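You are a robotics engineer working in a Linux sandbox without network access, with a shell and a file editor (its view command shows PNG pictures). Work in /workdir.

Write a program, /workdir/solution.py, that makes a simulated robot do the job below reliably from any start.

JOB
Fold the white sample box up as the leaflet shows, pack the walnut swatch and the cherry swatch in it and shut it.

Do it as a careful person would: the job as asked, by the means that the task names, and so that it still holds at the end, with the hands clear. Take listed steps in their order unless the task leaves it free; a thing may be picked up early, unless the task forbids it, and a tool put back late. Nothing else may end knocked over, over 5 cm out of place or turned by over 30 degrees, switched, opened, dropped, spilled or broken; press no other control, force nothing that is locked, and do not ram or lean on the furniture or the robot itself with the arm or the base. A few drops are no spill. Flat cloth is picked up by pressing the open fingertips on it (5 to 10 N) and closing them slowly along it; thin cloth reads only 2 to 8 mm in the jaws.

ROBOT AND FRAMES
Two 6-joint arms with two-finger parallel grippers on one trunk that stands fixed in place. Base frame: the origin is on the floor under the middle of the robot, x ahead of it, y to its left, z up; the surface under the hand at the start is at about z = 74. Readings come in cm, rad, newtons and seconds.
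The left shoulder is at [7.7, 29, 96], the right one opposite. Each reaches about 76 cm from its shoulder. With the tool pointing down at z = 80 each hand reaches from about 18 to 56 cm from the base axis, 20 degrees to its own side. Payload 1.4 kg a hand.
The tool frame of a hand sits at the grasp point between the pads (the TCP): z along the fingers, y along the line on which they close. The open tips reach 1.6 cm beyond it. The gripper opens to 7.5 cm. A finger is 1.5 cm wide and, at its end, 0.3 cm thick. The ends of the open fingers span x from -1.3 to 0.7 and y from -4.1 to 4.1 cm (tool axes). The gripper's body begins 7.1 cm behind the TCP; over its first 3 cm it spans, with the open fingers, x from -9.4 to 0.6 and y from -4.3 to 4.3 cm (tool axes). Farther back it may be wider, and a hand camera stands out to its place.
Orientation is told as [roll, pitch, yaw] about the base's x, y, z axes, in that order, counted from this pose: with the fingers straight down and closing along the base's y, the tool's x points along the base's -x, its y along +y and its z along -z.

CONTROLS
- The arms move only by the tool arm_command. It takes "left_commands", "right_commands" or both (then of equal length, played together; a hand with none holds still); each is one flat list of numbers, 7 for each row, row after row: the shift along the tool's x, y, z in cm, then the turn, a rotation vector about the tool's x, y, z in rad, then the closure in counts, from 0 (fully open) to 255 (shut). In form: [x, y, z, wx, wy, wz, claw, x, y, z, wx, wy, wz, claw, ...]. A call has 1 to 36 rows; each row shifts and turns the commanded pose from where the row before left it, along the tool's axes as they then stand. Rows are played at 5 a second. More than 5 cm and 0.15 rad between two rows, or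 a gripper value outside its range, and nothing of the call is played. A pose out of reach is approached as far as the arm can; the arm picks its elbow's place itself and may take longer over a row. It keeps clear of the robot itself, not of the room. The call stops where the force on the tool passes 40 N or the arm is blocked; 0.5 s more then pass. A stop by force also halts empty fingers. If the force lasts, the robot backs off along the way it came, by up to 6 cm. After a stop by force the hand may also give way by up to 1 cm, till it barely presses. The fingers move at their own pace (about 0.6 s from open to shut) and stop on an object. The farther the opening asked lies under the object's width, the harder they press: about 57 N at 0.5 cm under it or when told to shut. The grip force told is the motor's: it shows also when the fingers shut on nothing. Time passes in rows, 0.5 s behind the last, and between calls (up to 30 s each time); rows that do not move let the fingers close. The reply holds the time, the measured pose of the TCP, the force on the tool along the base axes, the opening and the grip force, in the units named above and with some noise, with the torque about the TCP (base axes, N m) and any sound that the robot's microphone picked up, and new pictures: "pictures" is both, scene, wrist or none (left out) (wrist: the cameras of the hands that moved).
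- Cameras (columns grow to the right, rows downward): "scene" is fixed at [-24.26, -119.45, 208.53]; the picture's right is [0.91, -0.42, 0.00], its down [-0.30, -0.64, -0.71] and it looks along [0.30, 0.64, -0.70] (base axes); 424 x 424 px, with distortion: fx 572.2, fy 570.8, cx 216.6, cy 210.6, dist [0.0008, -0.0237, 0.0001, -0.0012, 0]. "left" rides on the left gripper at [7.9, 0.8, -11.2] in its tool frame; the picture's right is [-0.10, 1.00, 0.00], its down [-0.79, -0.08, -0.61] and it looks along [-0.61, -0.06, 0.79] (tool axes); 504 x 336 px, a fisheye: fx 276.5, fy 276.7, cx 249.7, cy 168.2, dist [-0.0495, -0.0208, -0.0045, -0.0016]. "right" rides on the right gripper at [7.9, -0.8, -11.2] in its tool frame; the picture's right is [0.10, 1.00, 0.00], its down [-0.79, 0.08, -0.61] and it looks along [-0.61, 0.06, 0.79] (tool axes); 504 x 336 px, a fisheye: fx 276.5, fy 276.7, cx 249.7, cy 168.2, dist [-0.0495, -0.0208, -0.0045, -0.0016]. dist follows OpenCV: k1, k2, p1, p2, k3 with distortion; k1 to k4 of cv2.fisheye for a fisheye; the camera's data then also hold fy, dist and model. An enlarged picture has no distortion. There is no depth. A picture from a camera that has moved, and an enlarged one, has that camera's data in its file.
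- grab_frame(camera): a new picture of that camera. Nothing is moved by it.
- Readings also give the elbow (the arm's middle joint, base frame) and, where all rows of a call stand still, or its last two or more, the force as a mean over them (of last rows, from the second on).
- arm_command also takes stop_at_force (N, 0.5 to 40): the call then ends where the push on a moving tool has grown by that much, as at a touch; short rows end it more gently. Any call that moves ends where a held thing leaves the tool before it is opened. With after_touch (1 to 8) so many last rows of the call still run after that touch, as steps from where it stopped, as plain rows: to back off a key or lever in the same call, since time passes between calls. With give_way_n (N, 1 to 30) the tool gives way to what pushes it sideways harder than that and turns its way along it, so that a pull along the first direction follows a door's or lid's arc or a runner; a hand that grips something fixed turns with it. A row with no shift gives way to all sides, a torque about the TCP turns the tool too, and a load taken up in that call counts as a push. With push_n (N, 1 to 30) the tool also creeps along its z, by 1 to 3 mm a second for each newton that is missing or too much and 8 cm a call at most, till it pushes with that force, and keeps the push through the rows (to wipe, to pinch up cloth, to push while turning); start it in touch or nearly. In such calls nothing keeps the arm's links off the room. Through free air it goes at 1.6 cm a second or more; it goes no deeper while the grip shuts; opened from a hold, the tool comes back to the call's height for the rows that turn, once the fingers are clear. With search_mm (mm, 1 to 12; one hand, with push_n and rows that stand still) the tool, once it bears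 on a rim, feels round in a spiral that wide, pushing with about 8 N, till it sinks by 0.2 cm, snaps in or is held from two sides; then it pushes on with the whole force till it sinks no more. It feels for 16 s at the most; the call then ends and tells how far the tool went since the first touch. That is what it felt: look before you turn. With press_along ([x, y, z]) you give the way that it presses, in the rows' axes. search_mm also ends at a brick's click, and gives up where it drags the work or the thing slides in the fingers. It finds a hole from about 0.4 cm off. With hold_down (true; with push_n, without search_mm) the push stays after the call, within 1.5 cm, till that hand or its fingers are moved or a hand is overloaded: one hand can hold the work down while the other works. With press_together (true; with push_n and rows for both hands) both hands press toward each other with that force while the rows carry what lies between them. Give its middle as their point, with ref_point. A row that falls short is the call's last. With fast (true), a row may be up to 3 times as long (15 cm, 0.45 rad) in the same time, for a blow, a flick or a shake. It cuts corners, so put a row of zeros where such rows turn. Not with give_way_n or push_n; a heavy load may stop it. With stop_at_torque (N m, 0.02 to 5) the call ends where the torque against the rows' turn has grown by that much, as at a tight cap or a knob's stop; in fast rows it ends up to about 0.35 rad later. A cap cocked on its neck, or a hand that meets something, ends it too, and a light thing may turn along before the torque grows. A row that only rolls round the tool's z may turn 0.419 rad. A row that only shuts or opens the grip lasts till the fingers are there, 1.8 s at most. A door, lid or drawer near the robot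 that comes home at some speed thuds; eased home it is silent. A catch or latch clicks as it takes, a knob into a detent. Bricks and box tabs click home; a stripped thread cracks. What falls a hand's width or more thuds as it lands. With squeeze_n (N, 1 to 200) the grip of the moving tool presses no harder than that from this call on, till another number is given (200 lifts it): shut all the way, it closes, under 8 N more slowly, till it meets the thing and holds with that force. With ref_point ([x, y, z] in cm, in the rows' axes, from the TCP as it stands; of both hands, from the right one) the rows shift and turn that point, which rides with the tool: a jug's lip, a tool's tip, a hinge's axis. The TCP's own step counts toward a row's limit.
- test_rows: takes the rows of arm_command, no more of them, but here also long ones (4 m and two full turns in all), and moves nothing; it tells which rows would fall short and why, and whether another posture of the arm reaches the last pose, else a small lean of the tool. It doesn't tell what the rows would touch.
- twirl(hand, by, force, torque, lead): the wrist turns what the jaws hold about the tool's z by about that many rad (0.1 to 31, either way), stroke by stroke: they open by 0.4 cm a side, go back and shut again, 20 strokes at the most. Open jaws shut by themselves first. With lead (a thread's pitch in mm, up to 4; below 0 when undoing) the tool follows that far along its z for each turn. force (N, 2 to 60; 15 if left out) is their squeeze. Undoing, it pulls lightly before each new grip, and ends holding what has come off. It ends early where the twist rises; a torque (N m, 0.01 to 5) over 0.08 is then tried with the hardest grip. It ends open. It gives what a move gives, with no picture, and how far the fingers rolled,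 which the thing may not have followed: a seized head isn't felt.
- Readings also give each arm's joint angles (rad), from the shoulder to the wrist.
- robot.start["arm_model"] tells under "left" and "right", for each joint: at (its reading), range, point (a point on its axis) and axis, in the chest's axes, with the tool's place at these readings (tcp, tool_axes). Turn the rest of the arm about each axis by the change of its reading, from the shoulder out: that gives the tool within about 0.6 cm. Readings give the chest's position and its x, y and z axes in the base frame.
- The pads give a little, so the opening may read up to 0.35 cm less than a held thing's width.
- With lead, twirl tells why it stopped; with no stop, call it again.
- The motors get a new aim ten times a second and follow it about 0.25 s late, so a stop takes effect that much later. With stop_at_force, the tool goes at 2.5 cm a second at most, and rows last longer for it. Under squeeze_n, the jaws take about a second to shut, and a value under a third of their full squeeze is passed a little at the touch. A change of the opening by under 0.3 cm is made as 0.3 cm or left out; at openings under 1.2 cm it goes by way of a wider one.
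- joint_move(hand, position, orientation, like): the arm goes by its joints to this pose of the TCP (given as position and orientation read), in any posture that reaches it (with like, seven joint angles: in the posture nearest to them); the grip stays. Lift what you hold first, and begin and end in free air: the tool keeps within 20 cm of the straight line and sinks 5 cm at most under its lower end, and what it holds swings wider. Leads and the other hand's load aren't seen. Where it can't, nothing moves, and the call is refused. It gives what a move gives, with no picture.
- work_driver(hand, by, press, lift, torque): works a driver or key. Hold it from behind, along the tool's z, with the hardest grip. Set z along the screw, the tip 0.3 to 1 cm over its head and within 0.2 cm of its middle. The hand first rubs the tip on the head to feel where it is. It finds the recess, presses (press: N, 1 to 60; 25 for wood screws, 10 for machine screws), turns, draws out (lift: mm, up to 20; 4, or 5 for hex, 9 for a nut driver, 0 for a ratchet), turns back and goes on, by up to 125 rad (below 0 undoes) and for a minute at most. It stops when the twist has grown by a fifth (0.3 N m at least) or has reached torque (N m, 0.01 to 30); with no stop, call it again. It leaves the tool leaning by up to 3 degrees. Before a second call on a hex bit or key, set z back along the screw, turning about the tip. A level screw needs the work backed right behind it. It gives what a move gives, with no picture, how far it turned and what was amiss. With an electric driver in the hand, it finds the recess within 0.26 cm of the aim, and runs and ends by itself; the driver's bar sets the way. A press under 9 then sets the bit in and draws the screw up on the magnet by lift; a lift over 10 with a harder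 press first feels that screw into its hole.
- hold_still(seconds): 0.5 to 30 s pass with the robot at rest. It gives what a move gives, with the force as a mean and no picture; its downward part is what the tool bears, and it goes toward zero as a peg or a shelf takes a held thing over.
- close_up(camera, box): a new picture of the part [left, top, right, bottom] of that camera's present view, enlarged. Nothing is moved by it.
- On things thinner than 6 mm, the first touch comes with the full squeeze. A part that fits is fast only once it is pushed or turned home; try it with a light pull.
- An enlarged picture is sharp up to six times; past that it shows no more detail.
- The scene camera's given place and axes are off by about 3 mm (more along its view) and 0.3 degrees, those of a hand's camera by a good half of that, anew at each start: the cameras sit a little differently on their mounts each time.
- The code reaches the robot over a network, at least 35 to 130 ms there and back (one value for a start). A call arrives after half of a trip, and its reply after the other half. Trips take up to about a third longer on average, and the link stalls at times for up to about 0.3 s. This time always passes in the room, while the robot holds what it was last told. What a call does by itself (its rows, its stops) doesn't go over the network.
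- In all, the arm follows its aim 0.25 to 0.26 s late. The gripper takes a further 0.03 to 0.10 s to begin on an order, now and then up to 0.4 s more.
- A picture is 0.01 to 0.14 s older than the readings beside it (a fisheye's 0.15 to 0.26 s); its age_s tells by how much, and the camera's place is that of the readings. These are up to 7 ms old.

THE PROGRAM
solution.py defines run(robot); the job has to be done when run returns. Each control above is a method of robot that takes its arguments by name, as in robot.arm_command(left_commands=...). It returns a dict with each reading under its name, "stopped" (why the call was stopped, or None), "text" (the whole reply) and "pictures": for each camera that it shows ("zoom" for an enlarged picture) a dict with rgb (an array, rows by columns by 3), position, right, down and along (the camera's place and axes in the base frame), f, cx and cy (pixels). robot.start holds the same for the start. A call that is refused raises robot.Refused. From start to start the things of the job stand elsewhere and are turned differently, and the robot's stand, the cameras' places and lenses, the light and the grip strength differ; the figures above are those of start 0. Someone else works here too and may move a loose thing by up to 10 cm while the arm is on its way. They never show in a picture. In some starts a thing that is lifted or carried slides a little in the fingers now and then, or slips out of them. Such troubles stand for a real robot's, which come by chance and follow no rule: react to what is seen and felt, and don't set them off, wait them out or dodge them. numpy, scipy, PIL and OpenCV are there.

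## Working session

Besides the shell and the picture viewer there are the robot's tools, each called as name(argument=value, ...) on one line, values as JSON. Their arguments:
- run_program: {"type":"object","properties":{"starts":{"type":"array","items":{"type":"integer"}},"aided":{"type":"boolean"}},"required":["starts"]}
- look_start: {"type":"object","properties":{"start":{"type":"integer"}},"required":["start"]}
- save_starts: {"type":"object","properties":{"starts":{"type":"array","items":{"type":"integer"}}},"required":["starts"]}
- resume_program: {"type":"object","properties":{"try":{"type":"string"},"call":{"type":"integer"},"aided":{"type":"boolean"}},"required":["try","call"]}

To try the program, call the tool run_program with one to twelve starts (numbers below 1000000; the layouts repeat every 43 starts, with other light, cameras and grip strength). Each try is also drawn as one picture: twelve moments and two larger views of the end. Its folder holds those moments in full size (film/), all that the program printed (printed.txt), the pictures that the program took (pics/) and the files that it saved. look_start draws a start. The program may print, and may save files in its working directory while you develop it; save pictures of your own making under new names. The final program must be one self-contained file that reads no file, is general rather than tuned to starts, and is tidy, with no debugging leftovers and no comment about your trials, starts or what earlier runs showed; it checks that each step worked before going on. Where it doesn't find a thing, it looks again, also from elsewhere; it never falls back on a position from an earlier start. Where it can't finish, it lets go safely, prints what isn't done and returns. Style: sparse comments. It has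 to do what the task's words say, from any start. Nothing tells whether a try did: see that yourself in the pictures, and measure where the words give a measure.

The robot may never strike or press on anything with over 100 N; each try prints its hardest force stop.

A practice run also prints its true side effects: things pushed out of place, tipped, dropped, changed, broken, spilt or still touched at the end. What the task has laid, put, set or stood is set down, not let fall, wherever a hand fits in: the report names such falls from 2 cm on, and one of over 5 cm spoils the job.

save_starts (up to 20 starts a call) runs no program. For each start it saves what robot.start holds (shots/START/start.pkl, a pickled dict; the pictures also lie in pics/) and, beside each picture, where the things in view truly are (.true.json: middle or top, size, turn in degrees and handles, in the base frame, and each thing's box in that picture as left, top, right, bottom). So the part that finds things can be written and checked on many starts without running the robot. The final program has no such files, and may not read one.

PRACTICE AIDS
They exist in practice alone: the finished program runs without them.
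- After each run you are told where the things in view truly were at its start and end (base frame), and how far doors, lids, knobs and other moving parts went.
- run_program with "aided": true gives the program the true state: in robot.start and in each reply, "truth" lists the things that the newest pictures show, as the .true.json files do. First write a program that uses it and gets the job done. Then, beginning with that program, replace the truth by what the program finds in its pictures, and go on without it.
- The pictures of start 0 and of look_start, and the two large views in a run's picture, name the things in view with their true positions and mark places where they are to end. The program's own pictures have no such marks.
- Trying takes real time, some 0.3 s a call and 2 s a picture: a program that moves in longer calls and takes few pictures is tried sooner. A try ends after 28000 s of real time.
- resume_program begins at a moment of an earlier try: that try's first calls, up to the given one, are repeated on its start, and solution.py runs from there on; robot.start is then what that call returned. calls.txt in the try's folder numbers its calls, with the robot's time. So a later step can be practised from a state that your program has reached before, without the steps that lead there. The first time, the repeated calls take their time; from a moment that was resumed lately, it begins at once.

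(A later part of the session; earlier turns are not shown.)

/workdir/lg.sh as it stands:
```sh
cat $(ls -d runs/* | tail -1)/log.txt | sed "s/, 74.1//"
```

```bash
cd /workdir && cat src/00_head.py src/10_blank.py src/20_arm.py
```

```text
"""Folds the sample box from its flat blank, packs the two swatches and shuts the lid.

Lengths are in cm, forces in N. The box frame has its origin under the middle of the base, u towards
the far side wall, v towards the lid and z up.
"""
import cv2
import numpy as np
from scipy.spatial.transform import Rotation

rad, deg, norm = np.radians, np.degrees, np.linalg.norm
U, V, Z = np.eye(3)
HANDS = ('left', 'right')


class Trouble(Exception):
    pass


def skew(a):
    return np.array([[0, -a[2], a[1]], [a[2], 0, -a[0]], [-a[1], a[0], 0]])


def rv(w):
    angle = norm(w)
    K = skew(np.asarray(w) / max(angle, 1e-12))
    return np.eye(3) + np.sin(angle) * K + (1 - np.cos(angle)) * K @ K


def rvec(R):
    return Rotation.from_matrix(R).as_rotvec()


def turn(axis, degrees):
    return rv(rad(degrees) * np.asarray(axis, float))


def cross(a, b):
    return a[..., [1, 2, 0]] * b[..., [2, 0, 1]] - a[..., [2, 0, 1]] * b[..., [1, 2, 0]]


def unit(a):
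    return a / (norm(a, axis=-1, keepdims=True) + 1e-12)


def heading(degrees):
    return np.array([np.cos(rad(degrees)), np.sin(rad(degrees)), 0])


def down(yaw=0, lean=0, towards=0):
    """Tool pointing down with its body towards yaw, then leant so that the fingers point towards a heading."""
    return turn(heading(towards - 90), lean) @ turn(Z, yaw) @ np.diag([-1.0, 1.0, -1.0])


# The blank

CARD = 0.3


def mirrored(half):
    return half + [(-u, v) for u, v in half[::-1]]


def blank_panels():
    """name: parent, a point of the crease, the way the panel lies from it, its convex outlines."""
    tabs = [[(s * 3.9, -18.18), (s * 7.0, -18.18), (s * 7.2, -17.88), (s * 3.7, -17.88)] for s in (1, -1)]
    panels = {
        'base': (None, (0, 0), (1, 0), [mirrored([(9.65, -8.16), (9.65, 8.17)])]),
        'front': ('base', (0, -8.16), (0, -1), [mirrored([(9.8, -12.86), (9.8, -8.16)])]),
        'top': ('front', (0, -12.86), (0, -1), [mirrored([(9.45, -13.54), (9.45, -12.86)])]),
        'inner': ('top', (0, -13.54), (0, -1), [mirrored([(9.25, -17.88), (9.45, -13.54)])] + tabs),
        'back': ('base', (0, 8.17), (0, 1), [mirrored([(9.65, 8.17), (9.65, 12.87)])]),
        'lid': ('back', (0, 12.87), (0, 1), [mirrored([(9.2, 12.87), (9.2, 28.13)])]),
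        'tuck': ('lid', (0, 28.13), (0, 1), [mirrored([(8.7, 28.13), (7.5, 32.0)])])}
    for s, at in ((1, 'far '), (-1, 'near ')):
        for name, parent, crease, way, shape in (
                ('side', 'base', (9.65, 0), (s, 0), [(9.65, -7.82), (14.37, -7.82), (14.37, 7.82), (9.65, 7.82)]),
                ('front ear', at + 'side', (0, -7.82), (0, -1),
                 [(10.03, -7.82), (10.03, -13.64), (13.22, -13.64), (14.22, -11.6), (14.22, -7.82)]),
                ('back ear', at + 'side', (0, 7.82), (0, 1),
                 [(10.03, 7.82), (14.22, 7.82), (14.22, 11.3), (13.22, 13.3), (10.03, 13.3)]),
                ('wing', 'lid', (9.2, 0), (s, 0),
                 [(9.2, 13.45), (9.95, 13.65), (10.75, 14.15), (11.5, 15.0), (12.3, 16.15), (13.1, 17.8), (13.1, 26.0),
                  (9.2, 27.45)])):
            panels[at + name] = (parent, (s * crease[0], crease[1]), way, [[(s * u, v) for u, v in shape]])
    return panels


def borders(shape):
    """Start, direction, length and outward normal of each side of a convex outline."""
    start = np.array(shape, float)
    step = np.roll(start, -1, 0) - start
    out = unit(step)[:, ::-1] * [1, -1]
    return start, unit(step), norm(step, axis=1), out * np.sign(out[0] @ (start[0] - start.mean(0)))


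BLANK = blank_panels()
NAMES = list(BLANK)
PIECES = [(i, *borders(shape)) for i, name in enumerate(NAMES) for shape in BLANK[name][3]]
CREASE = np.array([[*BLANK[name][1], CARD / 2] for name in NAMES])
WAY = np.array([[*BLANK[name][2], 0.0] for name in NAMES])
HINGE = cross(WAY, Z)
PARENT = [None] + [NAMES.index(BLANK[name][0]) for name in NAMES[1:]]


def carried():
    """[i, j] tells whether panel j swings with the crease of panel i."""
    below = np.eye(len(NAMES), dtype=bool)
    for i in range(len(NAMES) - 1, 0, -1):
        below[PARENT[i]] |= below[i]
    return below


def outline(step=0.4):
    """Samples along all borders: panel, point, outward normal, and whether the border is a crease."""
    rows = []
    for i, *sides in PIECES:
        for start, way, length, out in zip(*sides):
            n = max(1, int(length / step))
            for p in start + ((np.arange(n) + 0.5) / n * length)[:, None] * way:
                joined = any(np.all(np.sum((p + 0.05 * out - a) * o, 1) < 0.02) for _, a, _, _, o in PIECES)
                rows.append([i, *p, CARD / 2, *out, 0, joined])
    rows = np.array(rows)
    return rows[:, 0].astype(int), rows[:, 1:4], rows[:, 4:7], rows[:, 7] > 0


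CARRIED = carried()
EDGE_PANEL, EDGE_POINT, EDGE_OUT, EDGE_JOINED = outline()


class Shape:
    """The blank with its base at (B, c) and its creases at the given angles."""

    def __init__(self, B, c, angles):
        self.R, self.t = np.empty((len(NAMES), 3, 3)), np.empty((len(NAMES), 3))
        self.R[0], self.t[0] = B, c
        for i in range(1, len(NAMES)):
            j = PARENT[i]
            self.R[i] = self.R[j] @ rv(angles[i] * HINGE[i])
            self.t[i] = self.t[j] + (self.R[j] - self.R[i]) @ CREASE[i]

    def at(self, name, u, v, z=CARD / 2):
        i = NAMES.index(name)
        return self.R[i] @ [u, v, z] + self.t[i]

    def axes(self, name):
        return self.R[NAMES.index(name)]

    def edge(self, idx, face):
        """Points on one face of the card, and the outward and face normals there."""
        R = self.R[EDGE_PANEL[idx]]
        local = EDGE_POINT[idx] + np.multiply.outer(face, Z) * CARD / 2
        return (np.einsum('nij,nj->ni', R, local) + self.t[EDGE_PANEL[idx]],
                np.einsum('nij,nj->ni', R, EDGE_OUT[idx]), R[:, :, 2])

    def hit(self, eye, points):
        """Share of the way from the eye to each point at which the ray first meets the card."""
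        first = np.full(len(points), np.inf)
        for i, start, _, _, out in PIECES:
            e, d = (eye - self.t[i]) @ self.R[i], (points - eye) @ self.R[i]
            for z in (0, CARD):
                s = (z - e[2]) / np.where(np.abs(d[:, 2]) < 1e-9, 1e-9, d[:, 2])
                inside = ((e[:2] + s[:, None] * d[:, :2]) @ out.T < np.sum(start * out, 1)).all(1)
                first = np.where(inside & (s > 0), np.minimum(first, s), first)
        return first

    def seen(self, eye):
        """Border samples in sight that have something darker beyond them, and the face turned to the eye."""
        idx = np.arange(len(EDGE_POINT))
        middle, out, up = self.edge(idx, 0 * idx)
        ray = unit(eye - middle)
        facing = np.sum(ray * up, 1)
        P = self.edge(idx, np.sign(facing))[0]
        near = 1 - 0.1 / norm(eye - P, axis=1)
        beyond = self.hit(eye, P + 0.25 * out)
        rim = (np.sum(ray * out, 1) > 0.25) & ~EDGE_JOINED & (beyond > near)
        keep = (self.hit(eye, P - 0.1 * out) > near) & (np.abs(facing) > 0.12) & (np.isinf(beyond) | rim)
        return idx[keep], np.sign(facing[keep])

    def gap(self, balls, skip=()):
        """Least distance from any of the balls to the card."""
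        best = np.inf
        for i, start, _, _, out in PIECES:
            if NAMES[i] not in skip:
                p = (balls[:, :3] - self.t[i]) @ self.R[i]
                beside = np.maximum((p[:, :2] @ out.T - np.sum(start * out, 1)).max(1), 0)
                best = min(best, (np.hypot(beside, p[:, 2] - CARD / 2) - CARD / 2 - balls[:, 3]).min())
        return best


# The arms

SERVO = np.array([80, 80, 80, 10, 10, 10]) * 100.0  # N cm per rad
FLEX = rad([0.12, 0.05, 0.05, 0.3, 0.35, 0.5]) / 100  # rad per N cm
OPEN = 7.5
TIP = np.array([0.15, 0, 1.6])


def hand_balls(width):
    """Balls (x, y, z, r) that cover a hand in its tool frame."""
    balls = []
    for s in (-1, 1):
        for t in np.linspace(0, 1, 6):
            balls.append((0.4 + 0.3 * t, s * (width / 2 + 0.1 + 1.5 * t), 1.3 - 6.4 * t, 0.35 + 0.7 * t))
            balls.append((-0.2 - 6.7 * t, s * (width / 2 + 0.1 + 1.8 * t), 1.3 - 5.9 * t, 0.35 + 0.8 * t))
    balls += [(x, y, -6.9, 1.1) for x in (-9.2, -4.4, 0.4) for y in (-5.7, -1.9, 1.9, 5.7)]
    balls += [(-4.4, 0, z, 3.0) for z in (-11, -14, -16.5)]
    balls += [(3.5, 0, -12.2, 1.2), (6.3, 0, -12.2, 1.2), (9.3, 0, -11.9, 2.3)]
    return np.array(balls)


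def read_pose(reply, hand):
    R = Rotation.from_euler('xyz', reply[hand + '_orientation']).as_matrix() @ down()
    return np.array(reply[hand + '_position'], float), R


class Arm:
    """Kinematics and state of one arm. Joint angles are true ones: the reading plus self.offset."""

    def __init__(self, start, hand):
        model = start['arm_model'][hand]
        chest, origin = np.array(start['chest axes'], float).T, np.array(start['chest position'], float)
        self.hand = hand
        self.side = 1 if hand == 'left' else -1
        self.joints = [i for i, a in enumerate(model['axis']) if norm(a) > 0.5]
        self.home, self.range = np.array(model['at'])[self.joints], np.array(model['range'])[self.joints]
        self.point = np.array(model['point'])[self.joints] @ chest.T + origin
        self.axis = unit(np.array(model['axis'])[self.joints] @ chest.T)
        self.K = np.array([skew(a) for a in self.axis])
        self.tcp = chest @ model['tcp'] + origin
        self.tool = Rotation.from_matrix(chest @ np.array(model['tool_axes']).T).as_matrix()
        self.offset, self.claw, self.sizes = np.zeros(6), 0, {}
        self.read(start)
        self.aim, self.aim_pose = self.reading, read_pose(start, hand)

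    def read(self, reply):
        self.reading = np.array(reply[self.hand + '_joint angles'])[self.joints]
        self.width = reply[self.hand + '_gripper_width']
        self.force = np.array(reply[self.hand + '_wrist_force'])

    @property
    def q(self):
        return self.reading + self.offset - (self.aim - self.reading) * SERVO * FLEX

    def fk(self, q):
        d = (q - self.home)[:, None, None]
        steps = np.eye(3) + np.sin(d) * self.K + (1 - np.cos(d)) * (self.K @ self.K)
        R, t = np.eye(3), np.zeros(3)
        points, axes = np.empty((6, 3)), np.empty((6, 3))
        for i in range(6):
            points[i], axes[i] = R @ self.point[i] + t, R @ self.axis[i]
            R = R @ steps[i]
            t = points[i] - R @ self.point[i]
        return R @ self.tcp + t, R @ self.tool, points, axes

    def where(self, point=TIP):
        p, R = self.fk(self.q)[:2]
        return p + R @ point

    def ik(self, p, R, q=None):
        if q is None:
            q = self.home.copy()
            q[0] = -np.arctan2(*(p - self.point[0])[1::-1])
            q[5] = rvec(self.fk(q * [1, 1, 1, 1, 1, 0])[1].T @ R)[2] * (self.axis[5] @ self.tool[:, 2])
        for _ in range(30):
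            at, A, points, axes = self.fk(q)
            error = np.r_[p - at, 20 * rvec(R @ A.T)]
            if error @ error < 1e-4:
                return (q + np.pi) % (2 * np.pi) - np.pi
            J = np.vstack([cross(axes, at - points).T, 20 * axes.T])
            step = np.linalg.solve(J.T @ J + 0.3 * np.eye(6), J.T @ error)
            q = q + step * min(1, 0.5 / np.abs(step).max())
        return None

    def margin(self, q):
        """Distance in rad to the nearest joint limit."""
        if q is None:
            return -1.0
        return min((q - self.offset - self.range[:, 0]).min(), (self.range[:, 1] - q + self.offset).min())

    def loaded(self, q, loads):
        """The angles to aim at, so that the arm stands at q while it exerts these (point, force) loads."""
        _, _, points, axes = self.fk(q)
        return q + sum(cross(axes, at - points) @ force for at, force in loads) * (1 / SERVO + FLEX)

    def balls(self, q, width=None):
        p, R, points, axes = self.fk(q)
        width = round(self.width if width is None else width, 1)
        if width not in self.sizes:
            self.sizes[width] = hand_balls(width)
        hand = self.sizes[width]
        knee = points[2] - 5.8 * cross(axes[2], unit(points[3] - points[2]))
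        out = points[4] - points[5]
        motor = points[4] + 3.1 * unit(out - axes[5] * (out @ axes[5]))
        parts = [np.column_stack([hand[:, :3] @ R.T + p, hand[:, 3]])]
        for a, b, n, r in ((points[3], motor, 3, 3.8), (knee, points[3], 7, 4.3), (points[2], knee, 2, 4.5)):
            parts.append(np.column_stack([a + np.arange(n)[:, None] / (n - 1) * (b - a), np.full(n, r)]))
        return np.vstack(parts)


def ball_gap(A, B):
    return (norm(A[:, None, :3] - B[None, :, :3], axis=2) - A[:, None, 3] - B[None, :, 3]).min()


def block_gap(balls, middle, half, R=np.eye(3)):
    outside = np.maximum(np.abs((balls[:, :3] - middle) @ R) - half, 0)
    return (norm(outside, axis=1) - balls[:, 3]).min()
```

```bash
cd /workdir && cat src/30_see.py src/40_cell.py dev/dbg.py dev/x0.py dev/x1.py
```

```text
# Pictures

class View:
    """An undistorted picture with its camera."""

    def __init__(self, picture):
        self.rgb, self.f = picture['rgb'], picture['f']
        self.centre = np.array([picture['cx'], picture['cy']])
        self.eye = np.array(picture['position'], float)
        self.M = np.array([picture['right'], picture['down'], picture['along']], float).T
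        soft = cv2.GaussianBlur(self.rgb, (0, 0), 1.5).astype(np.float32)
        top, low = soft.max(2), soft.min(2)
        dark = ((top < 0.45 * np.percentile(top, 90)) & (top - low < 0.25 * top + 6)).astype(np.uint8)
        square = np.ones((7, 7), np.uint8)
        self.hidden = cv2.dilate(cv2.morphologyEx(dark, cv2.MORPH_OPEN, square), square) > 0
        tone = cv2.GaussianBlur(np.log(self.rgb[..., 2].astype(np.float32) + 25), (0, 0), 0.8)
        self.tone = np.where(self.hidden, np.nan, tone).astype(np.float32)

    def project(self, points):
        local = (points - self.eye) @ self.M
        return self.f * local[..., :2] / np.maximum(local[..., 2:], 1e-3) + self.centre, local[..., 2]

    def slope(self, points, normals):
        """How far each point's image moves along its normal, per cm that the point moves."""
        local = (points - self.eye) @ self.M
        depth = np.maximum(local[:, 2:], 1e-3)
        return np.column_stack([normals, -np.sum(normals * local[:, :2] / depth, 1)]) @ self.M.T * self.f / depth

    def across(self, shape, idx, face):
        """Border samples that lie in the picture: index, face, point, pixel and outward normal in the picture."""
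        P, out, up = shape.edge(idx, face)
        uv, depth = self.project(P)
        normal = unit(self.project(P + 0.05 * cross(up, out))[0] - uv)[:, ::-1] * [1, -1]
        normal *= np.sign(np.sum(normal * (self.project(P + 0.05 * out)[0] - uv), 1))[:, None]
        ok = (depth > 4) & (uv > 3).all(1) & (uv < np.array(self.rgb.shape[1::-1]) - 3).all(1)
        return idx[ok], face[ok], P[ok], uv[ok], normal[ok]

    def edges(self, uv, normal, reach):
        """Offset and strength of the likeliest fall from light to dark along each normal."""
        steps = np.arange(-np.ceil(reach.max()) - 1.5, np.ceil(reach.max()) + 1.6, 0.5)
        line = sample(self.tone, uv[:, None] + steps[None, :, None] * normal[:, None])
        fall = np.nan_to_num(line[:, :-4] - line[:, 4:])
        before, here, after, steps = fall[:, :-2], fall[:, 1:-1], fall[:, 2:], steps[3:-3]
        peak = (here >= before) & (here > after) & (before > 0) & (after > 0) & (np.abs(steps) <= reach[:, None])
        score = np.where(peak, np.minimum(here, 0.25) * np.exp(-0.5 * (steps / reach[:, None]) ** 2), 0)
        best = np.arange(len(uv)), score.argmax(1)
        bend = np.minimum(before[best] - 2 * here[best] + after[best], -1e-6)
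        return steps[best[1]] + 0.25 * (before[best] - after[best]) / bend, score[best] / 0.25


def sample(image, uv):
    return cv2.remap(image, np.asarray(uv, np.float32), None, cv2.INTER_LINEAR, borderValue=np.nan)


class Tracker:
    """Kalman filter over the box's place, its creases, and each arm's joint offsets and camera mount."""
    SHIFT, TURN, FOLD = slice(0, 3), slice(3, 6), slice(6, 6 + len(NAMES))

    def __init__(self, arms, table):
        self.arms, self.first = arms, {h: self.FOLD.stop + 18 * i for i, h in enumerate(HANDS)}
        self.x = np.zeros(self.FOLD.stop + 36)
        self.x[2] = table
        arm = np.r_[rad([1, 1, 1, 1.5, 1.5, 2]), np.zeros(6), [0.15] * 3, rad([0.2] * 3)]
        self.C = np.diag(np.r_[2, 2, 0.2, 0, 0, 0.1, np.zeros(len(NAMES)), arm, arm] ** 2)

    def doubt(self, index, sigma, value=None):
        """Forget what is known of these states."""
        self.C[index, :], self.C[:, index] = 0, 0
        where = np.arange(len(self.x))[index]
        self.C[where, where] = np.square(sigma)
        if value is not None:
            self.x[index] = value

    def may_have_moved(self, shift, degrees):
        self.C[[0, 1, 5], [0, 1, 5]] += np.square([shift, shift, rad(degrees)])

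    def expect(self, name, degrees, sigma=0.0):
        self.doubt(self.FOLD.start + NAMES.index(name), rad(sigma), rad(degrees))

    def angle(self, name):
        return deg(self.x[self.FOLD][NAMES.index(name)])

    def spread(self, name):
        return deg(np.sqrt(np.diag(self.C)[self.FOLD][NAMES.index(name)]))

    def shape(self, x=None, folds=()):
        x = self.x if x is None else x
        angles = x[self.FOLD].copy()
        for name, degrees in dict(folds).items():
            angles[NAMES.index(name)] = rad(degrees)
        return Shape(rv(x[3:6] * [1, 1, 0]) @ rv(x[5] * Z), x[:3], angles)

    def place(self, view, arm, x):
        """Put the view's camera where the state says it is; returns the twists that would move it."""
        own = x[self.first[arm.hand]:][:18]
        p, R, points, axes = arm.fk(arm.q - arm.offset + own[:6] + own[6:12])
        view.eye, view.M = p + R @ (view.mount[0] + own[12:15]), R @ rv(own[15:]) @ view.mount[1]
        joints = np.column_stack([axes, cross(points, axes)])
        return np.vstack([joints, joints, np.column_stack([np.zeros((3, 3)), R.T]),
                          np.column_stack([R.T, cross(view.eye, R.T)])])

    def jacobian(self, view, arm, x, shape, idx, P, normal):
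        twists = np.zeros((len(x), 6))
        twists[self.first[arm.hand]:][:18] = -self.place(view, arm, x)
        twists[self.SHIFT, 3:] = np.eye(3)
        twists[self.TURN] = np.column_stack([np.eye(3), cross(x[:3], np.eye(3))])
        hinges = np.einsum('nij,nj->ni', shape.R, HINGE)
        twists[self.FOLD] = np.column_stack([hinges, cross(np.einsum('nij,nj->ni', shape.R, CREASE) + shape.t, hinges)])
        slope = view.slope(P, normal)
        J = np.column_stack([cross(P, slope), slope]) @ twists.T
        J[:, self.FOLD] *= CARRIED[:, EDGE_PANEL[idx]].T
        return J, norm(slope, axis=1)

    def fit(self, view, arm):
        """Match the blank's borders to a hand's picture; returns the share of them that was found."""
        self.doubt(slice(self.first[arm.hand] + 6, self.first[arm.hand] + 12), rad(0.25), 0)
        x, C = self.x.copy(), self.C
        for share in (1, 0.7, 0.45, 0.25, 0.12, 0.05, 0, 0):
            shape = self.shape(x)
            self.place(view, arm, x)
            idx, face, P, uv, normal = view.across(shape, *shape.seen(view.eye))
            if len(idx) < 10:
                return 0.0
            J, scale = self.jacobian(view, arm, x, shape, idx, P, normal)
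            noise = np.hypot(0.4, 0.05 * scale)
            wide = np.sqrt(np.sum(J @ (share ** 2 * self.C + C * (share < 0.3)) * J, 1))
            reach = np.minimum(2.5 * wide + 4 * noise, 45)
            offset, strength = view.edges(uv, normal, reach)
            rest, sigma = offset, np.maximum(reach / 4, noise)
            for _ in range(4):
                weight = (strength > 0.25) / (8 * sigma ** 2 + 8 * rest ** 2)
                A = J.T @ (weight[:, None] * J)
                C = self.C @ np.linalg.inv(np.eye(len(x)) + A @ self.C)
                step = self.x - x + C @ (J.T @ (weight * offset) + A @ (x - self.x))
                rest = offset - J @ step
            x = x + step
        self.x, self.C = x, (C + C.T) / 2
        self.place(view, arm, x)
        for hand, a in self.arms.items():
            own = x[self.first[hand]:]
            a.offset = own[:6] + own[6:12]
        shown = np.isfinite(sample(view.tone, uv[None])[0])
        view.matched = idx[shown], ((strength > 0.25) & (np.abs(rest) < 2.5 * noise))[shown]
        return view.matched[1].mean() if shown.any() else 0.0


# Moving and looking

PLATFORM = np.array([3.65, 0, 82.15]), np.array([13.65, 45, 4.35])
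WIDE = [20, 0, 484, 335]


class Cell:
    """The robot with what it knows of the table."""

    def __init__(self, robot):
        self.robot, self.reply = robot, robot.start
        self.arms = {hand: Arm(robot.start, hand) for hand in HANDS}
        self.box = Tracker(self.arms, 74.0)
        self.things = {}
        self.heard = ''
        self.random = np.random.default_rng(0)

    @property
    def table(self):
        return self.box.x[2]

    def other(self, arm):
        return self.arms['right' if arm.hand == 'left' else 'left']

    def take(self, reply):
        self.reply = reply
        self.heard += reply['text']
        for arm in self.arms.values():
            arm.read(reply)

    def rows(self, arm, path, pace):
        """Rows, with the aim after each, for a path of (joint angles, opening or None)."""
        rows, aim, (p, R), claw = [], arm.aim, arm.aim_pose, arm.claw
        for goal, width in path:
            goal, start, first = goal - arm.offset, aim, claw
            last = claw if width is None else 255 * np.clip(1 - width / OPEN, 0, 1)
            ends = [arm.fk(start + f * (goal - start))[:2] for f in np.linspace(0, 1, 5)]
            length = max(max(norm(b[0] - a[0]) / pace, norm(rvec(a[1].T @ b[1])) / min(0.13, pace / 20))
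                         for a, b in zip(ends, ends[1:]))
            n = max(1, int(np.ceil(4 * length)))
            for f in np.arange(1, n + 1) / n:
                aim, claw = start + f * (goal - start), first + f * (last - first)
                to, To = arm.fk(aim)[:2]
                rows.append(([*R.T @ (to - p), *rvec(R.T @ To), round(claw)], aim, (to, To)))
                p, R = to, To
        return rows

    def play(self, paths, pace=4.0, wait=0, **options):
        """Move the arms along their paths together; False if the robot stopped on the way."""
        rows = {arm: self.rows(arm, path, pace) for arm, path in paths.items()}
        n = max(map(len, rows.values())) + wait
        for r in rows.values():
            r += [([0] * 6 + r[-1][0][6:], *r[-1][1:])] * (n - len(r))
        for i in range(0, n, 36):
            commands = {a.hand + '_commands': [float(x) for row in r[i:i + 36] for x in row[0]] for a, r in rows.items()}
            self.take(self.robot.arm_command(**commands, **options))
            short = 'out of reach' in self.reply['text']
            for arm, r in rows.items():
                row, arm.aim, arm.aim_pose = r[i:i + 36][-1]
                arm.claw = row[6]
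                if self.reply['stopped'] or short:
                    arm.aim, arm.aim_pose = arm.reading, read_pose(self.reply, arm.hand)
            if self.reply['stopped'] or short:
                return False
        return True

    def resume(self, arm):
        """After a stop the commanded pose is not known exactly; a joint move sets it anew."""
        p, R = arm.aim_pose
        angles = Rotation.from_matrix(R @ down()).as_euler('xyz')
        self.take(self.robot.joint_move(hand=arm.hand, position=p.tolist(), orientation=angles.tolist(),
                                        like=list(self.reply[arm.hand + '_joint angles'])))

    def grip(self, arm, width, wait=2, **options):
        return self.play({arm: [(arm.aim + arm.offset, width)]}, wait=wait, **options)

    def room(self, arm, q, width=None, other=None):
        """Clearance of an arm from the robot itself and from the things that stay where they are."""
        balls = arm.balls(q, width)
        gaps = [block_gap(balls, *PLATFORM) - 0.5] + [block_gap(balls, *b) - 0.5 for b in self.things.values()]
        if other is not None:
            gaps.append(ball_gap(balls, other) - 0.5)
        return min(gaps)

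    def other_balls(self, arm):
        other = self.other(arm)
        return np.vstack([other.balls(other.q), other.balls(other.aim + other.offset)])

    def route(self, arm, goal, width):
        """A path in joint space that keeps clear of everything, or None."""
        shape, other, start = self.box.shape(), self.other_balls(arm), arm.aim + arm.offset

        def gap(q):
            balls = np.vstack([arm.balls(q, w) for w in {round(arm.width), round(width)}])
            return min(self.room(arm, q, max(width, arm.width), other) + 1, shape.gap(balls),
                       (balls[:, 2] - balls[:, 3]).min() - self.table)

        ends = [(q, gap(q) - 0.2, min(arm.margin(q) - 0.001, 0.05)) for q in (start, goal)]

        def slack(q):
            if arm.margin(q) < min(m for _, _, m in ends):
                return -1
            return gap(q) - min(2.0, *(g + 4 * norm(q - end) for end, g, _ in ends))

        def free(a, b):
            length, gone = norm((b - a) * [55, 55, 45, 28, 24, 12]) + 1e-6, 0
            while gone < length:
                s = slack(a + (b - a) * gone / length)
                if s < 0:
                    return False
                gone += max(0.7, s + 0.7)
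            return slack(b) >= 0

        def raised(q, height):
            p, R = arm.fk(q)[:2]
            return arm.ik(p + height * Z, R, q)

        if free(start, goal):
            return [goal]
        trees = [[(start, None)], [(goal, None)]]
        seeds = [(k, raised(q, h)) for h in (4, 8, 14) for k, q in enumerate((start, goal))]
        for i in range(500):
            k, q = seeds[i] if i < len(seeds) else (i % 2, None)
            if q is None:
                q = start + self.random.random() * (goal - start) + self.random.normal(0, 0.15 + i / 600, 6)
            near = min(trees[k], key=lambda n: norm(n[0] - q))
            if not free(near[0], q):
                continue
            trees[k].append((q, near))
            across = min(trees[1 - k], key=lambda n: norm(n[0] - q))
            if free(q, across[0]):
                halves = [[], []]
                for half, node in ((halves[k], trees[k][-1]), (halves[1 - k], across)):
                    while node:
                        half.append(node[0])
                        node = node[1]
                path, short = halves[0][::-1] + halves[1], []
                while len(path) > 1:
                    j = next(j for j in range(len(path) - 1, 0, -1) if j == 1 or free(path[0], path[j]))
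                    path = path[j:]
                    short.append(path[0])
                return short
        return None

    def travel(self, arm, goal, width=None, wait=1):
        path = self.route(arm, goal, arm.width if width is None else width)
        if path is None:
            raise Trouble(f'no free way for the {arm.hand} arm')
        if not self.play({arm: [(q, width) for q in path]}, wait=wait):
            raise Trouble(f'the {arm.hand} arm was stopped on its way')

    def settle(self, arm, q, within=0.2):
        """Work off what joint friction leaves of a move in free air."""
        goal = arm.fk(q)
        for _ in range(4):
            if norm(arm.where() - goal[0] - goal[1] @ TIP) < within:
                return
            self.play({arm: [(arm.aim + arm.offset + q - arm.q, None)]}, wait=1)

    def snap(self, arm, box=WIDE):
        view = View(self.robot.close_up(camera=arm.hand, box=box)['pictures']['zoom'])
        p, R = read_pose(self.reply, arm.hand)
        view.mount = R.T @ (view.eye - p), R.T @ view.M
        self.box.place(view, arm, self.box.x)
        return view

    def look(self, arm, box=WIDE):
        return self.box.fit(self.snap(arm, box), arm)


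import pickle, os, sys, time
np.set_printoptions(precision=2, suppress=True, linewidth=170)
SHORT = {'left side': 'near side', 'right side': 'far side', 'left front ear': 'near front ear', 'right front ear': 'far front ear',
         'left back ear': 'near back ear', 'right back ear': 'far back ear', 'front wall': 'front', 'wall top': 'top', 'inner wall': 'inner',
         'back wall': 'back', 'lid': 'lid', 'lid flap': 'tuck', 'left lid wing': 'near wing', 'right lid wing': 'far wing'}
ABBR = {n: ''.join(w[0] for w in n.split()).upper() if ' ' in n else n for n in NAMES}
def truth(rep): return {t['name'].replace('white sample box ', ''): t for t in rep.get('truth', [])}
def true_angles(rep): return {SHORT[n]: t['now'] for n, t in truth(rep).items() if n in SHORT}
class Counted:
    def __init__(s, robot, n=0): s.r = robot; s.n = n; s.start = robot.start; s.Refused = robot.Refused
    def __getattr__(s, k):
        f = getattr(s.r, k)
        def g(*a, **kw):
            s.n += 1; rep = f(*a, **kw)
            if k == 'arm_command':
                odd = [l for l in rep['text'].split('\n') if not l.startswith(('time_s', 'left_', 'right_', 'chest', 'left joints', 'right joints', 'stops so far'))]
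                if odd: log('   !!', ' | '.join(odd)[:300])
            return rep
        return g
def log(*a):
    with open('log.txt', 'a') as f: print(*a, file=f)
def local(c, p): s = c.box.shape(); return s.R[0].T @ (p - s.t[0])
def st(c, tag='', arm=None, point=TIP):
    t = truth(c.reply).get('white sample box'); T = true_angles(c.reply)
    a = ' '.join('%s=%.0f' % (ABBR[k], T[k]) for k in NAMES if k in T and abs(T[k]) > 1.5)
    s = ''
    if arm: s = '%s %s w%.2f F%s' % (arm.hand[0], local(c, arm.where(point)).round(1), arm.width, np.round(c.box.shape().R[0].T @ arm.force).astype(int))
    log('#%d' % c.robot.n, tag, s, a, t and (*t['centre'], t['yaw'], t['tilt']))
def cheat(c, angles=True):
    """Take the box state from the truth."""
    T = truth(c.reply); t = T['white sample box']
    c.box.x[:2] = t['centre'][:2]
    if abs(deg(c.box.x[5]) - t['yaw']) > 0.6: c.box.x[5] = rad(t['yaw'])
    if angles:
        for k, v in true_angles(c.reply).items(): c.box.x[6 + NAMES.index(k)] = rad(v)
def draw(c, view, name=None):
    im = view.rgb[..., ::-1].copy(); shape = c.box.shape()
    idx, face, P, uv, n = view.across(shape, *shape.seen(view.eye))
    good = dict(zip(*view.matched)) if hasattr(view, 'matched') else {}
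    for i, p in zip(idx, uv): cv2.circle(im, tuple(int(v * 16) for v in p), 14, (0, 200, 0) if good.get(i) else (0, 0, 255), -1, cv2.LINE_AA, 4)
    if name: cv2.imwrite(name, im)
    return im
def keep(c, name):
    r = c.robot; c.robot = None; c.n = r.n
    pickle.dump(c.__dict__ | {'arms': {h: a.__dict__ for h, a in c.arms.items()}, 'box': {k: v for k, v in c.box.__dict__.items() if k != 'arms'}}, open('state_%d.pkl' % r.n, 'wb'))
    c.robot = r; log('KEEP', name, 'call', r.n)
def restore(path, robot=None, cls=None):
    d = pickle.load(open(path, 'rb')); cls = cls or Cell
    c = cls.__new__(cls); c.__dict__.update(d); c.arms = {}
    for h, v in d['arms'].items(): a = Arm.__new__(Arm); a.__dict__.update(v); c.arms[h] = a
    c.box = Tracker.__new__(Tracker); c.box.__dict__.update(d['box']); c.box.arms = c.arms
    if robot: c.robot = Counted(robot, d['n']); c.take(robot.start)
    return c
def side_shot(c, P, r=8):
    pic = c.scene; M = np.array([pic['right'], pic['down'], pic['along']]); q = M @ (P - pic['position'])
    u, v, w = pic['f'] * q[0] / q[2] + pic['cx'], pic['f'] * q[1] / q[2] + pic['cy'], r * pic['f'] / q[2]
    c.robot.close_up(camera='scene', box=[int(max(0, u - w)), int(max(0, v - w)), int(min(424, u + w)), int(min(424, v + w))])
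def begin(robot, cls=None):
    c = (cls or Cell)(Counted(robot)); c.scene = {k: v for k, v in robot.start['pictures']['scene'].items() if k != 'rgb'}
    cheat(c); return c
def park(c, arm):
    c.travel(arm, arm.ik(np.array([28, 46 * arm.side, 92.]), down(0)))
def calibrate(c):
    S = c.box.shape()
    for h in HANDS:
        arm = c.arms[h]; park(c, c.other(arm))
        for u, v, z, yaw, lean, to in ((2, 4, 16, 0, 15, 0), (-2, -4, 10, -90, 20, -90), (-6, 6, 8, 50, 25, 0), (0, 2, 12, -45, 0, 0)):
            s = arm.side
            q = arm.ik(S.at('base', u, v * s, z), down(yaw * s, lean, to * s))
            if arm.margin(q) < 0.05 or c.room(arm, q, None, c.other_balls(arm)) < 1: log('skip'); continue
            c.travel(arm, q, wait=2); t = time.time(); sh = c.look(arm)
            log(h, '%.2f' % sh, c.box.x[:3], deg(c.box.x[5]).round(2), deg(arm.offset), '%.1fs' % (time.time() - t))
def reach(arm, steps, q=None):
    """steps: (tool point, world point, R, loads, width)"""
    path = []
    for point, at, R, loads, width in steps:
        q = arm.ik(at - R @ point, R, q)
        if q is None: raise Trouble('no ik')
        aim = arm.loaded(q, loads) if loads else q
        if arm.margin(aim) < 0.02: log('margin', arm.margin(aim), aim)
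        path.append((aim, width))
    return path
def fold(c, arm, name, along, L, body, P=22, S=15, final=115, roll_max=35):
    i = NAMES.index(name)
    def frame():
        sh = c.box.shape(); Rp, tp = sh.R[PARENT[i]], sh.t[PARENT[i]]
        X = Rp @ (CREASE[i] * np.abs(WAY[i]) + along * np.abs(HINGE[i]) + CARD / 2 * Z) + tp
        d, h = Rp @ WAY[i], Rp @ HINGE[i]
        b = Rp @ np.abs(HINGE[i]) * body
        return X, d, h, down(deg(np.arctan2(b[1], b[0])))
    X, d, h, R0 = frame(); s = np.sign(-d @ R0[:, 1])
    A = lambda w: TIP + [0, s * w / 2, 0]
    B = lambda w: TIP - [0, s * w / 2, 0]
    roll = lambda a: turn(h, a) @ R0
    def show(tag):
        R = arm.fk(arm.q)[1]; M = np.array(c.reply[arm.hand + '_moment']) @ h
        st(c, '%s roll %.0f g%.0f M%.2f' % (tag, deg(np.arcsin(-s * R[2, 1])), c.reply[arm.hand + '_grip_force'], M), arm, A(arm.width))
    a = min(2.3, OPEN - L - 0.6)
    q = reach(arm, [(A(OPEN), X - a * d + 2.5 * Z, roll(-2.5), 0, OPEN)])[0][0]
    c.travel(arm, q, OPEN, wait=2); log('look', c.look(arm))
    for cycle in range(5):
        th0 = c.box.angle(name)
        X, d, h, R0 = frame()
        at = X - a * d + CARD / 2 * Z
        q = reach(arm, [(A(OPEN), at + 0.9 * Z, roll(-2.5), 0, OPEN)], q)[0][0]
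        c.play({arm: [(q, OPEN)]}, wait=1); c.settle(arm, q)
        c.play({arm: reach(arm, [(A(OPEN), at, roll(-2.5), 0, OPEN), (A(OPEN), at, roll(-2.5), [(at, -P * Z), (at + OPEN * d, -2 * Z)], OPEN)], q)}, pace=1.5)
        show('down')
        last = th0 > 40; top = final - 90 if last else roll_max
        c.grip(arm, a - 0.5 if last else L * np.cos(rad(th0)) + 0.2, wait=1, squeeze_n=S); show('shut')
        w0 = arm.width + 0.1; at = arm.where(A(w0)); at[2] = X[2] + CARD / 2
        a0 = (X - at) @ d; hgt = L * np.sin(rad(th0))
        steps = []
        for phi in np.linspace(0, top, 6)[1:]:
            psi = np.arcsin(min(0.82, (hgt + a0 * np.sin(rad(phi))) / L)); w = min(w0, a0 * np.cos(rad(phi)) + L * np.cos(psi))
            steps.append((A(w), at, roll(phi), [(at, -(P + 5) * Z), (at + w * d, 5 * Z)], a - 0.5 if last else L * np.cos(psi) - 0.1))
        c.play({arm: reach(arm, steps, q)}, pace=3); show('up')
        if last:
            for k in range(2):
                w = arm.width
                c.play({arm: reach(arm, [(A(w), at, roll(top), [(at, -(P + 5) * Z), (at + 5 * d, 5 * Z)], None)], q)}, pace=3, wait=1); show('more')
            c.snap(arm)
        up = 6 * Z if last else 1.5 * Z
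        c.play({arm: reach(arm, [(A(OPEN), at, roll(top - 5), [(at, -12 * Z)], OPEN), (A(OPEN), at, roll(10), [(at, -5 * Z)], OPEN), (A(OPEN), at + 0.7 * Z, roll(0), 0, OPEN), (A(OPEN), X - a * d + up, roll(-2.5), 0, OPEN)], q)}, pace=3, wait=1, squeeze_n=200)
        show('open')
        c.box.may_have_moved(0.5, 1); c.box.expect(name, true_angles(c.reply)[name], 3); sh = c.look(arm); log('  seen %.2f %.1f' % (sh, c.box.angle(name)), c.box.x[:2])
        if last: break
```

resume_program(try="022_start11", call=55, aided=true)

```text
start 11: the program ran to its end; ended at 268 s after 22 calls; force stops 3, the hardest at 40 N; side effects: sample box is still touched; sample box inner is still touched; picture: runs/023_start11/film.png
truly, at the start (base frame, cm): white sample box middle [41.9, 12.7, 74.1], turned -3.0 degrees; walnut swatch middle [37.3, -25.7, 74.8], turned -38.0 degrees; white sample box inside top [41.9, 12.9, 74.3], turned -3.0 degrees; cherry swatch middle [58.8, -20.7, 74.8], turned 63.0 degrees; white sample box left side middle [29.9, 13.2, 74.1], turned to 0.0 degrees (shut 90.0, open 0.0); white sample box left front ear middle [29.5, 2.5, 74.1], turned to -0.0 degrees (shut 90.0, open 0.0); white sample box left back ear middle [30.4, 23.7, 74.1], turned to 0.0 degrees (shut 90.0, open 0.0); white sample box front wall middle [41.5, 2.2, 74.1], turned to -0.0 degrees (shut 90.0, open 0.0); white sample box back wall middle [42.4, 23.2, 74.1], turned to -0.0 degrees (shut 90.0, open 0.0); white sample box wall top middle [41.3, -0.5, 74.1], turned to -0.0 degrees (shut 90.0, open 0.0); white sample box inner wall middle [41.2, -3.2, 74.1], turned to 0.0 degrees (shut 90.0, open 0.0); white sample box left lid wing middle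 [31.9, 34.0, 74.1], turned to 0.0 degrees (shut 90.0, open 0.0); white sample box right side middle [53.9, 12.1, 74.1], turned to 0.0 degrees (shut 90.0, open 0.0); white sample box lid middle [42.8, 33.2, 74.1], turned to 0.0 degrees (shut 90.0, open 0.0); white sample box right front ear middle [53.4, 1.4, 74.1], turned to -0.0 degrees (shut 90.0, open 0.0); white sample box right back ear middle [54.4, 22.6, 74.1], turned to 0.0 degrees (shut 90.0, open 0.0)
truly, at the end (base frame, cm): white sample box middle [42.8, 12.7, 74.1], turned -2.0 degrees; walnut swatch middle [37.3, -25.7, 74.8], turned -38.0 degrees; white sample box inside top [42.8, 12.9, 74.3], turned -2.0 degrees; cherry swatch middle [58.8, -20.7, 74.8], turned 63.0 degrees; white sample box front wall middle [42.5, 2.2, 74.1], turned to -0.0 degrees (shut 90.0, open 0.0); white sample box wall top middle [42.4, -0.5, 74.1], turned to -0.2 degrees (shut 90.0, open 0.0); white sample box inner wall middle [42.3, -3.1, 74.1], turned to 0.3 degrees (shut 90.0, open 0.0); white sample box left back ear middle [31.7, 23.6, 75.6], turned to 0.1 degrees (shut 90.0, open 0.0); white sample box left side middle [31.3, 13.1, 75.6], turned to 38.2 degrees (shut 90.0, open 0.0); white sample box right front ear middle [54.5, 1.6, 74.2], turned to 0.3 degrees (shut 90.0, open 0.0); white sample box left front ear middle [31.0, 2.4, 75.6], turned to 0.0 degrees (shut 90.0, open 0.0); white sample box right side middle [54.8, 12.3, 74.2], turned to 0.2 degrees (shut 90.0, open 0.0); white sample box left lid wing middle [32.6, 33.9, 74.2], turned to 0.1 degrees (shut 90.0, open 0.0); white sample box back wall middle [43.2, 23.2, 74.1], turned to 0.0 degrees (shut 90.0, open 0.0); white sample box lid middle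 [43.5, 33.2, 74.2], turned to -0.0 degrees (shut 90.0, open 0.0); white sample box right back ear middle [55.2, 22.7, 74.2], turned to 0.3 degrees (shut 90.0, open 0.0)
truly, parts that move: white sample box left side turns from 90 (shut) to 0 (open) degrees: 0 at the start, 0 to 100.3 on the way, 38.2 at the end; white sample box left front ear turns from 90 (shut) to 0 (open) degrees: -0 at the start, -0 to -0 on the way, 0 at the end; white sample box left back ear turns from 90 (shut) to 0 (open) degrees: 0 at the start, 0 to 0.1 on the way, 0.1 at the end; white sample box front wall turns from 90 (shut) to 0 (open) degrees: -0 at the start, -0 to 0.4 on the way, -0 at the end; white sample box back wall turns from 90 (shut) to 0 (open) degrees: -0 at the start, -0 to 0.1 on the way, 0 at the end; white sample box wall top turns from 90 (shut) to 0 (open) degrees: -0 at the start, -0.2 to -0 on the way, -0.2 at the end; white sample box inner wall turns from 90 (shut) to 0 (open) degrees: 0 at the start, 0 to 0.3 on the way, 0.3 at the end; white sample box left lid wing turns from 90 (shut) to 0 (open) degrees: 0 at the start, 0 to 0.2 on the way, 0.1 at the end
```

```bash
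cd /workdir && sh lg.sh; cat runs/023_start11/calls.txt | tail -25
```

```text
[ 0.57 -1.71 -0.82  0.29  0.25  0.04]
[ 0.25 -0.91 -0.66  0.03  0.06  0.05] [ 0.3  -0.22  0.43]
#59 hold r [  1.1 -10.2   0. ] w7.49 F[ 1  1 25] NS=50 (42.8, 12.7, -2.0, 0)
gap 3.3942781827875903
#61 bent l [-4.1  4.9  5.4] w0.00 F[-2  0  0] NS=50 (42.8, 12.7, -2.0, 0)
#62 rest  NS=38 (42.8, 12.7, -2.0, 0)
gap 3.358975555316891
#63 bent l [-4.   5.1  5.3] w0.00 F[-1 -1  0] NS=38 (42.8, 12.7, -2.0, 0)
#64 held l [-3.9  5.1  5.4] w0.00 F[0 0 0] NS=38 (42.8, 12.7, -2.0, 0)
#65 rest  NS=38 (42.8, 12.7, -2.0, 0)
gap 3.4221689319774447
#66 bent l [-3.8  5.3  4.4] w0.00 F[-1  1  0] NS=38 (42.8, 12.7, -2.0, 0)
#67 rest  NS=38 (42.8, 12.7, -2.0, 0)
gap 2.433006971703686
#68 bent l [-4.3  5.6  3.1] w0.00 F[-1 -1  0] NS=38 (42.8, 12.7, -2.0, 0)
#69 rest  NS=38 (42.8, 12.7, -2.0, 0)
gap 1.9332574851785527
#70 bent l [-5.5  6.   1.3] w0.00 F[-1  0  0] NS=38 (42.8, 12.7, -2.0, 0)
#71 rest  NS=38 (42.8, 12.7, -2.0, 0)
gap 1.7007914244215727
#72 bent l [-6.5  6.1  0.3] w0.00 F[-1  1  1] NS=38 (42.8, 12.7, -2.0, 0)
#73 rest  NS=38 (42.8, 12.7, -2.0, 0)
gap 1.7007914244215727
#74 bent l [-6.6  6.1  0.3] w0.00 F[-1 -1  2] NS=38 (42.8, 12.7, -2.0, 0)
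#75 held l [-6.6  6.2  0.2] w0.00 F[-1  0  3] NS=38 (42.8, 12.7, -2.0, 0)
#76 rest  NS=38 (42.8, 12.7, -2.0, 0)
#77 later  NS=38 (42.8, 12.7, -2.0, 0)
KEEP law call 77
53 99.6 s arm_command
54 99.7 s close_up
55 120.4 s hold_still
56 121.9 s arm_command
57 122.7 s joint_move
58 126.9 s arm_command
59 129.8 s arm_command
60 131.2 s arm_command
61 133.2 s arm_command
62 135.5 s arm_command
63 137.5 s arm_command
64 168.1 s hold_still
65 170.3 s arm_command
66 173.2 s arm_command
67 175.8 s arm_command
68 179.4 s arm_command
69 182.3 s arm_command
70 186.7 s arm_command
71 189.9 s arm_command
72 195.1 s arm_command
73 198.5 s arm_command
74 203.6 s arm_command
75 234.2 s hold_still
76 237.6 s arm_command
77 268.3 s hold_still
```

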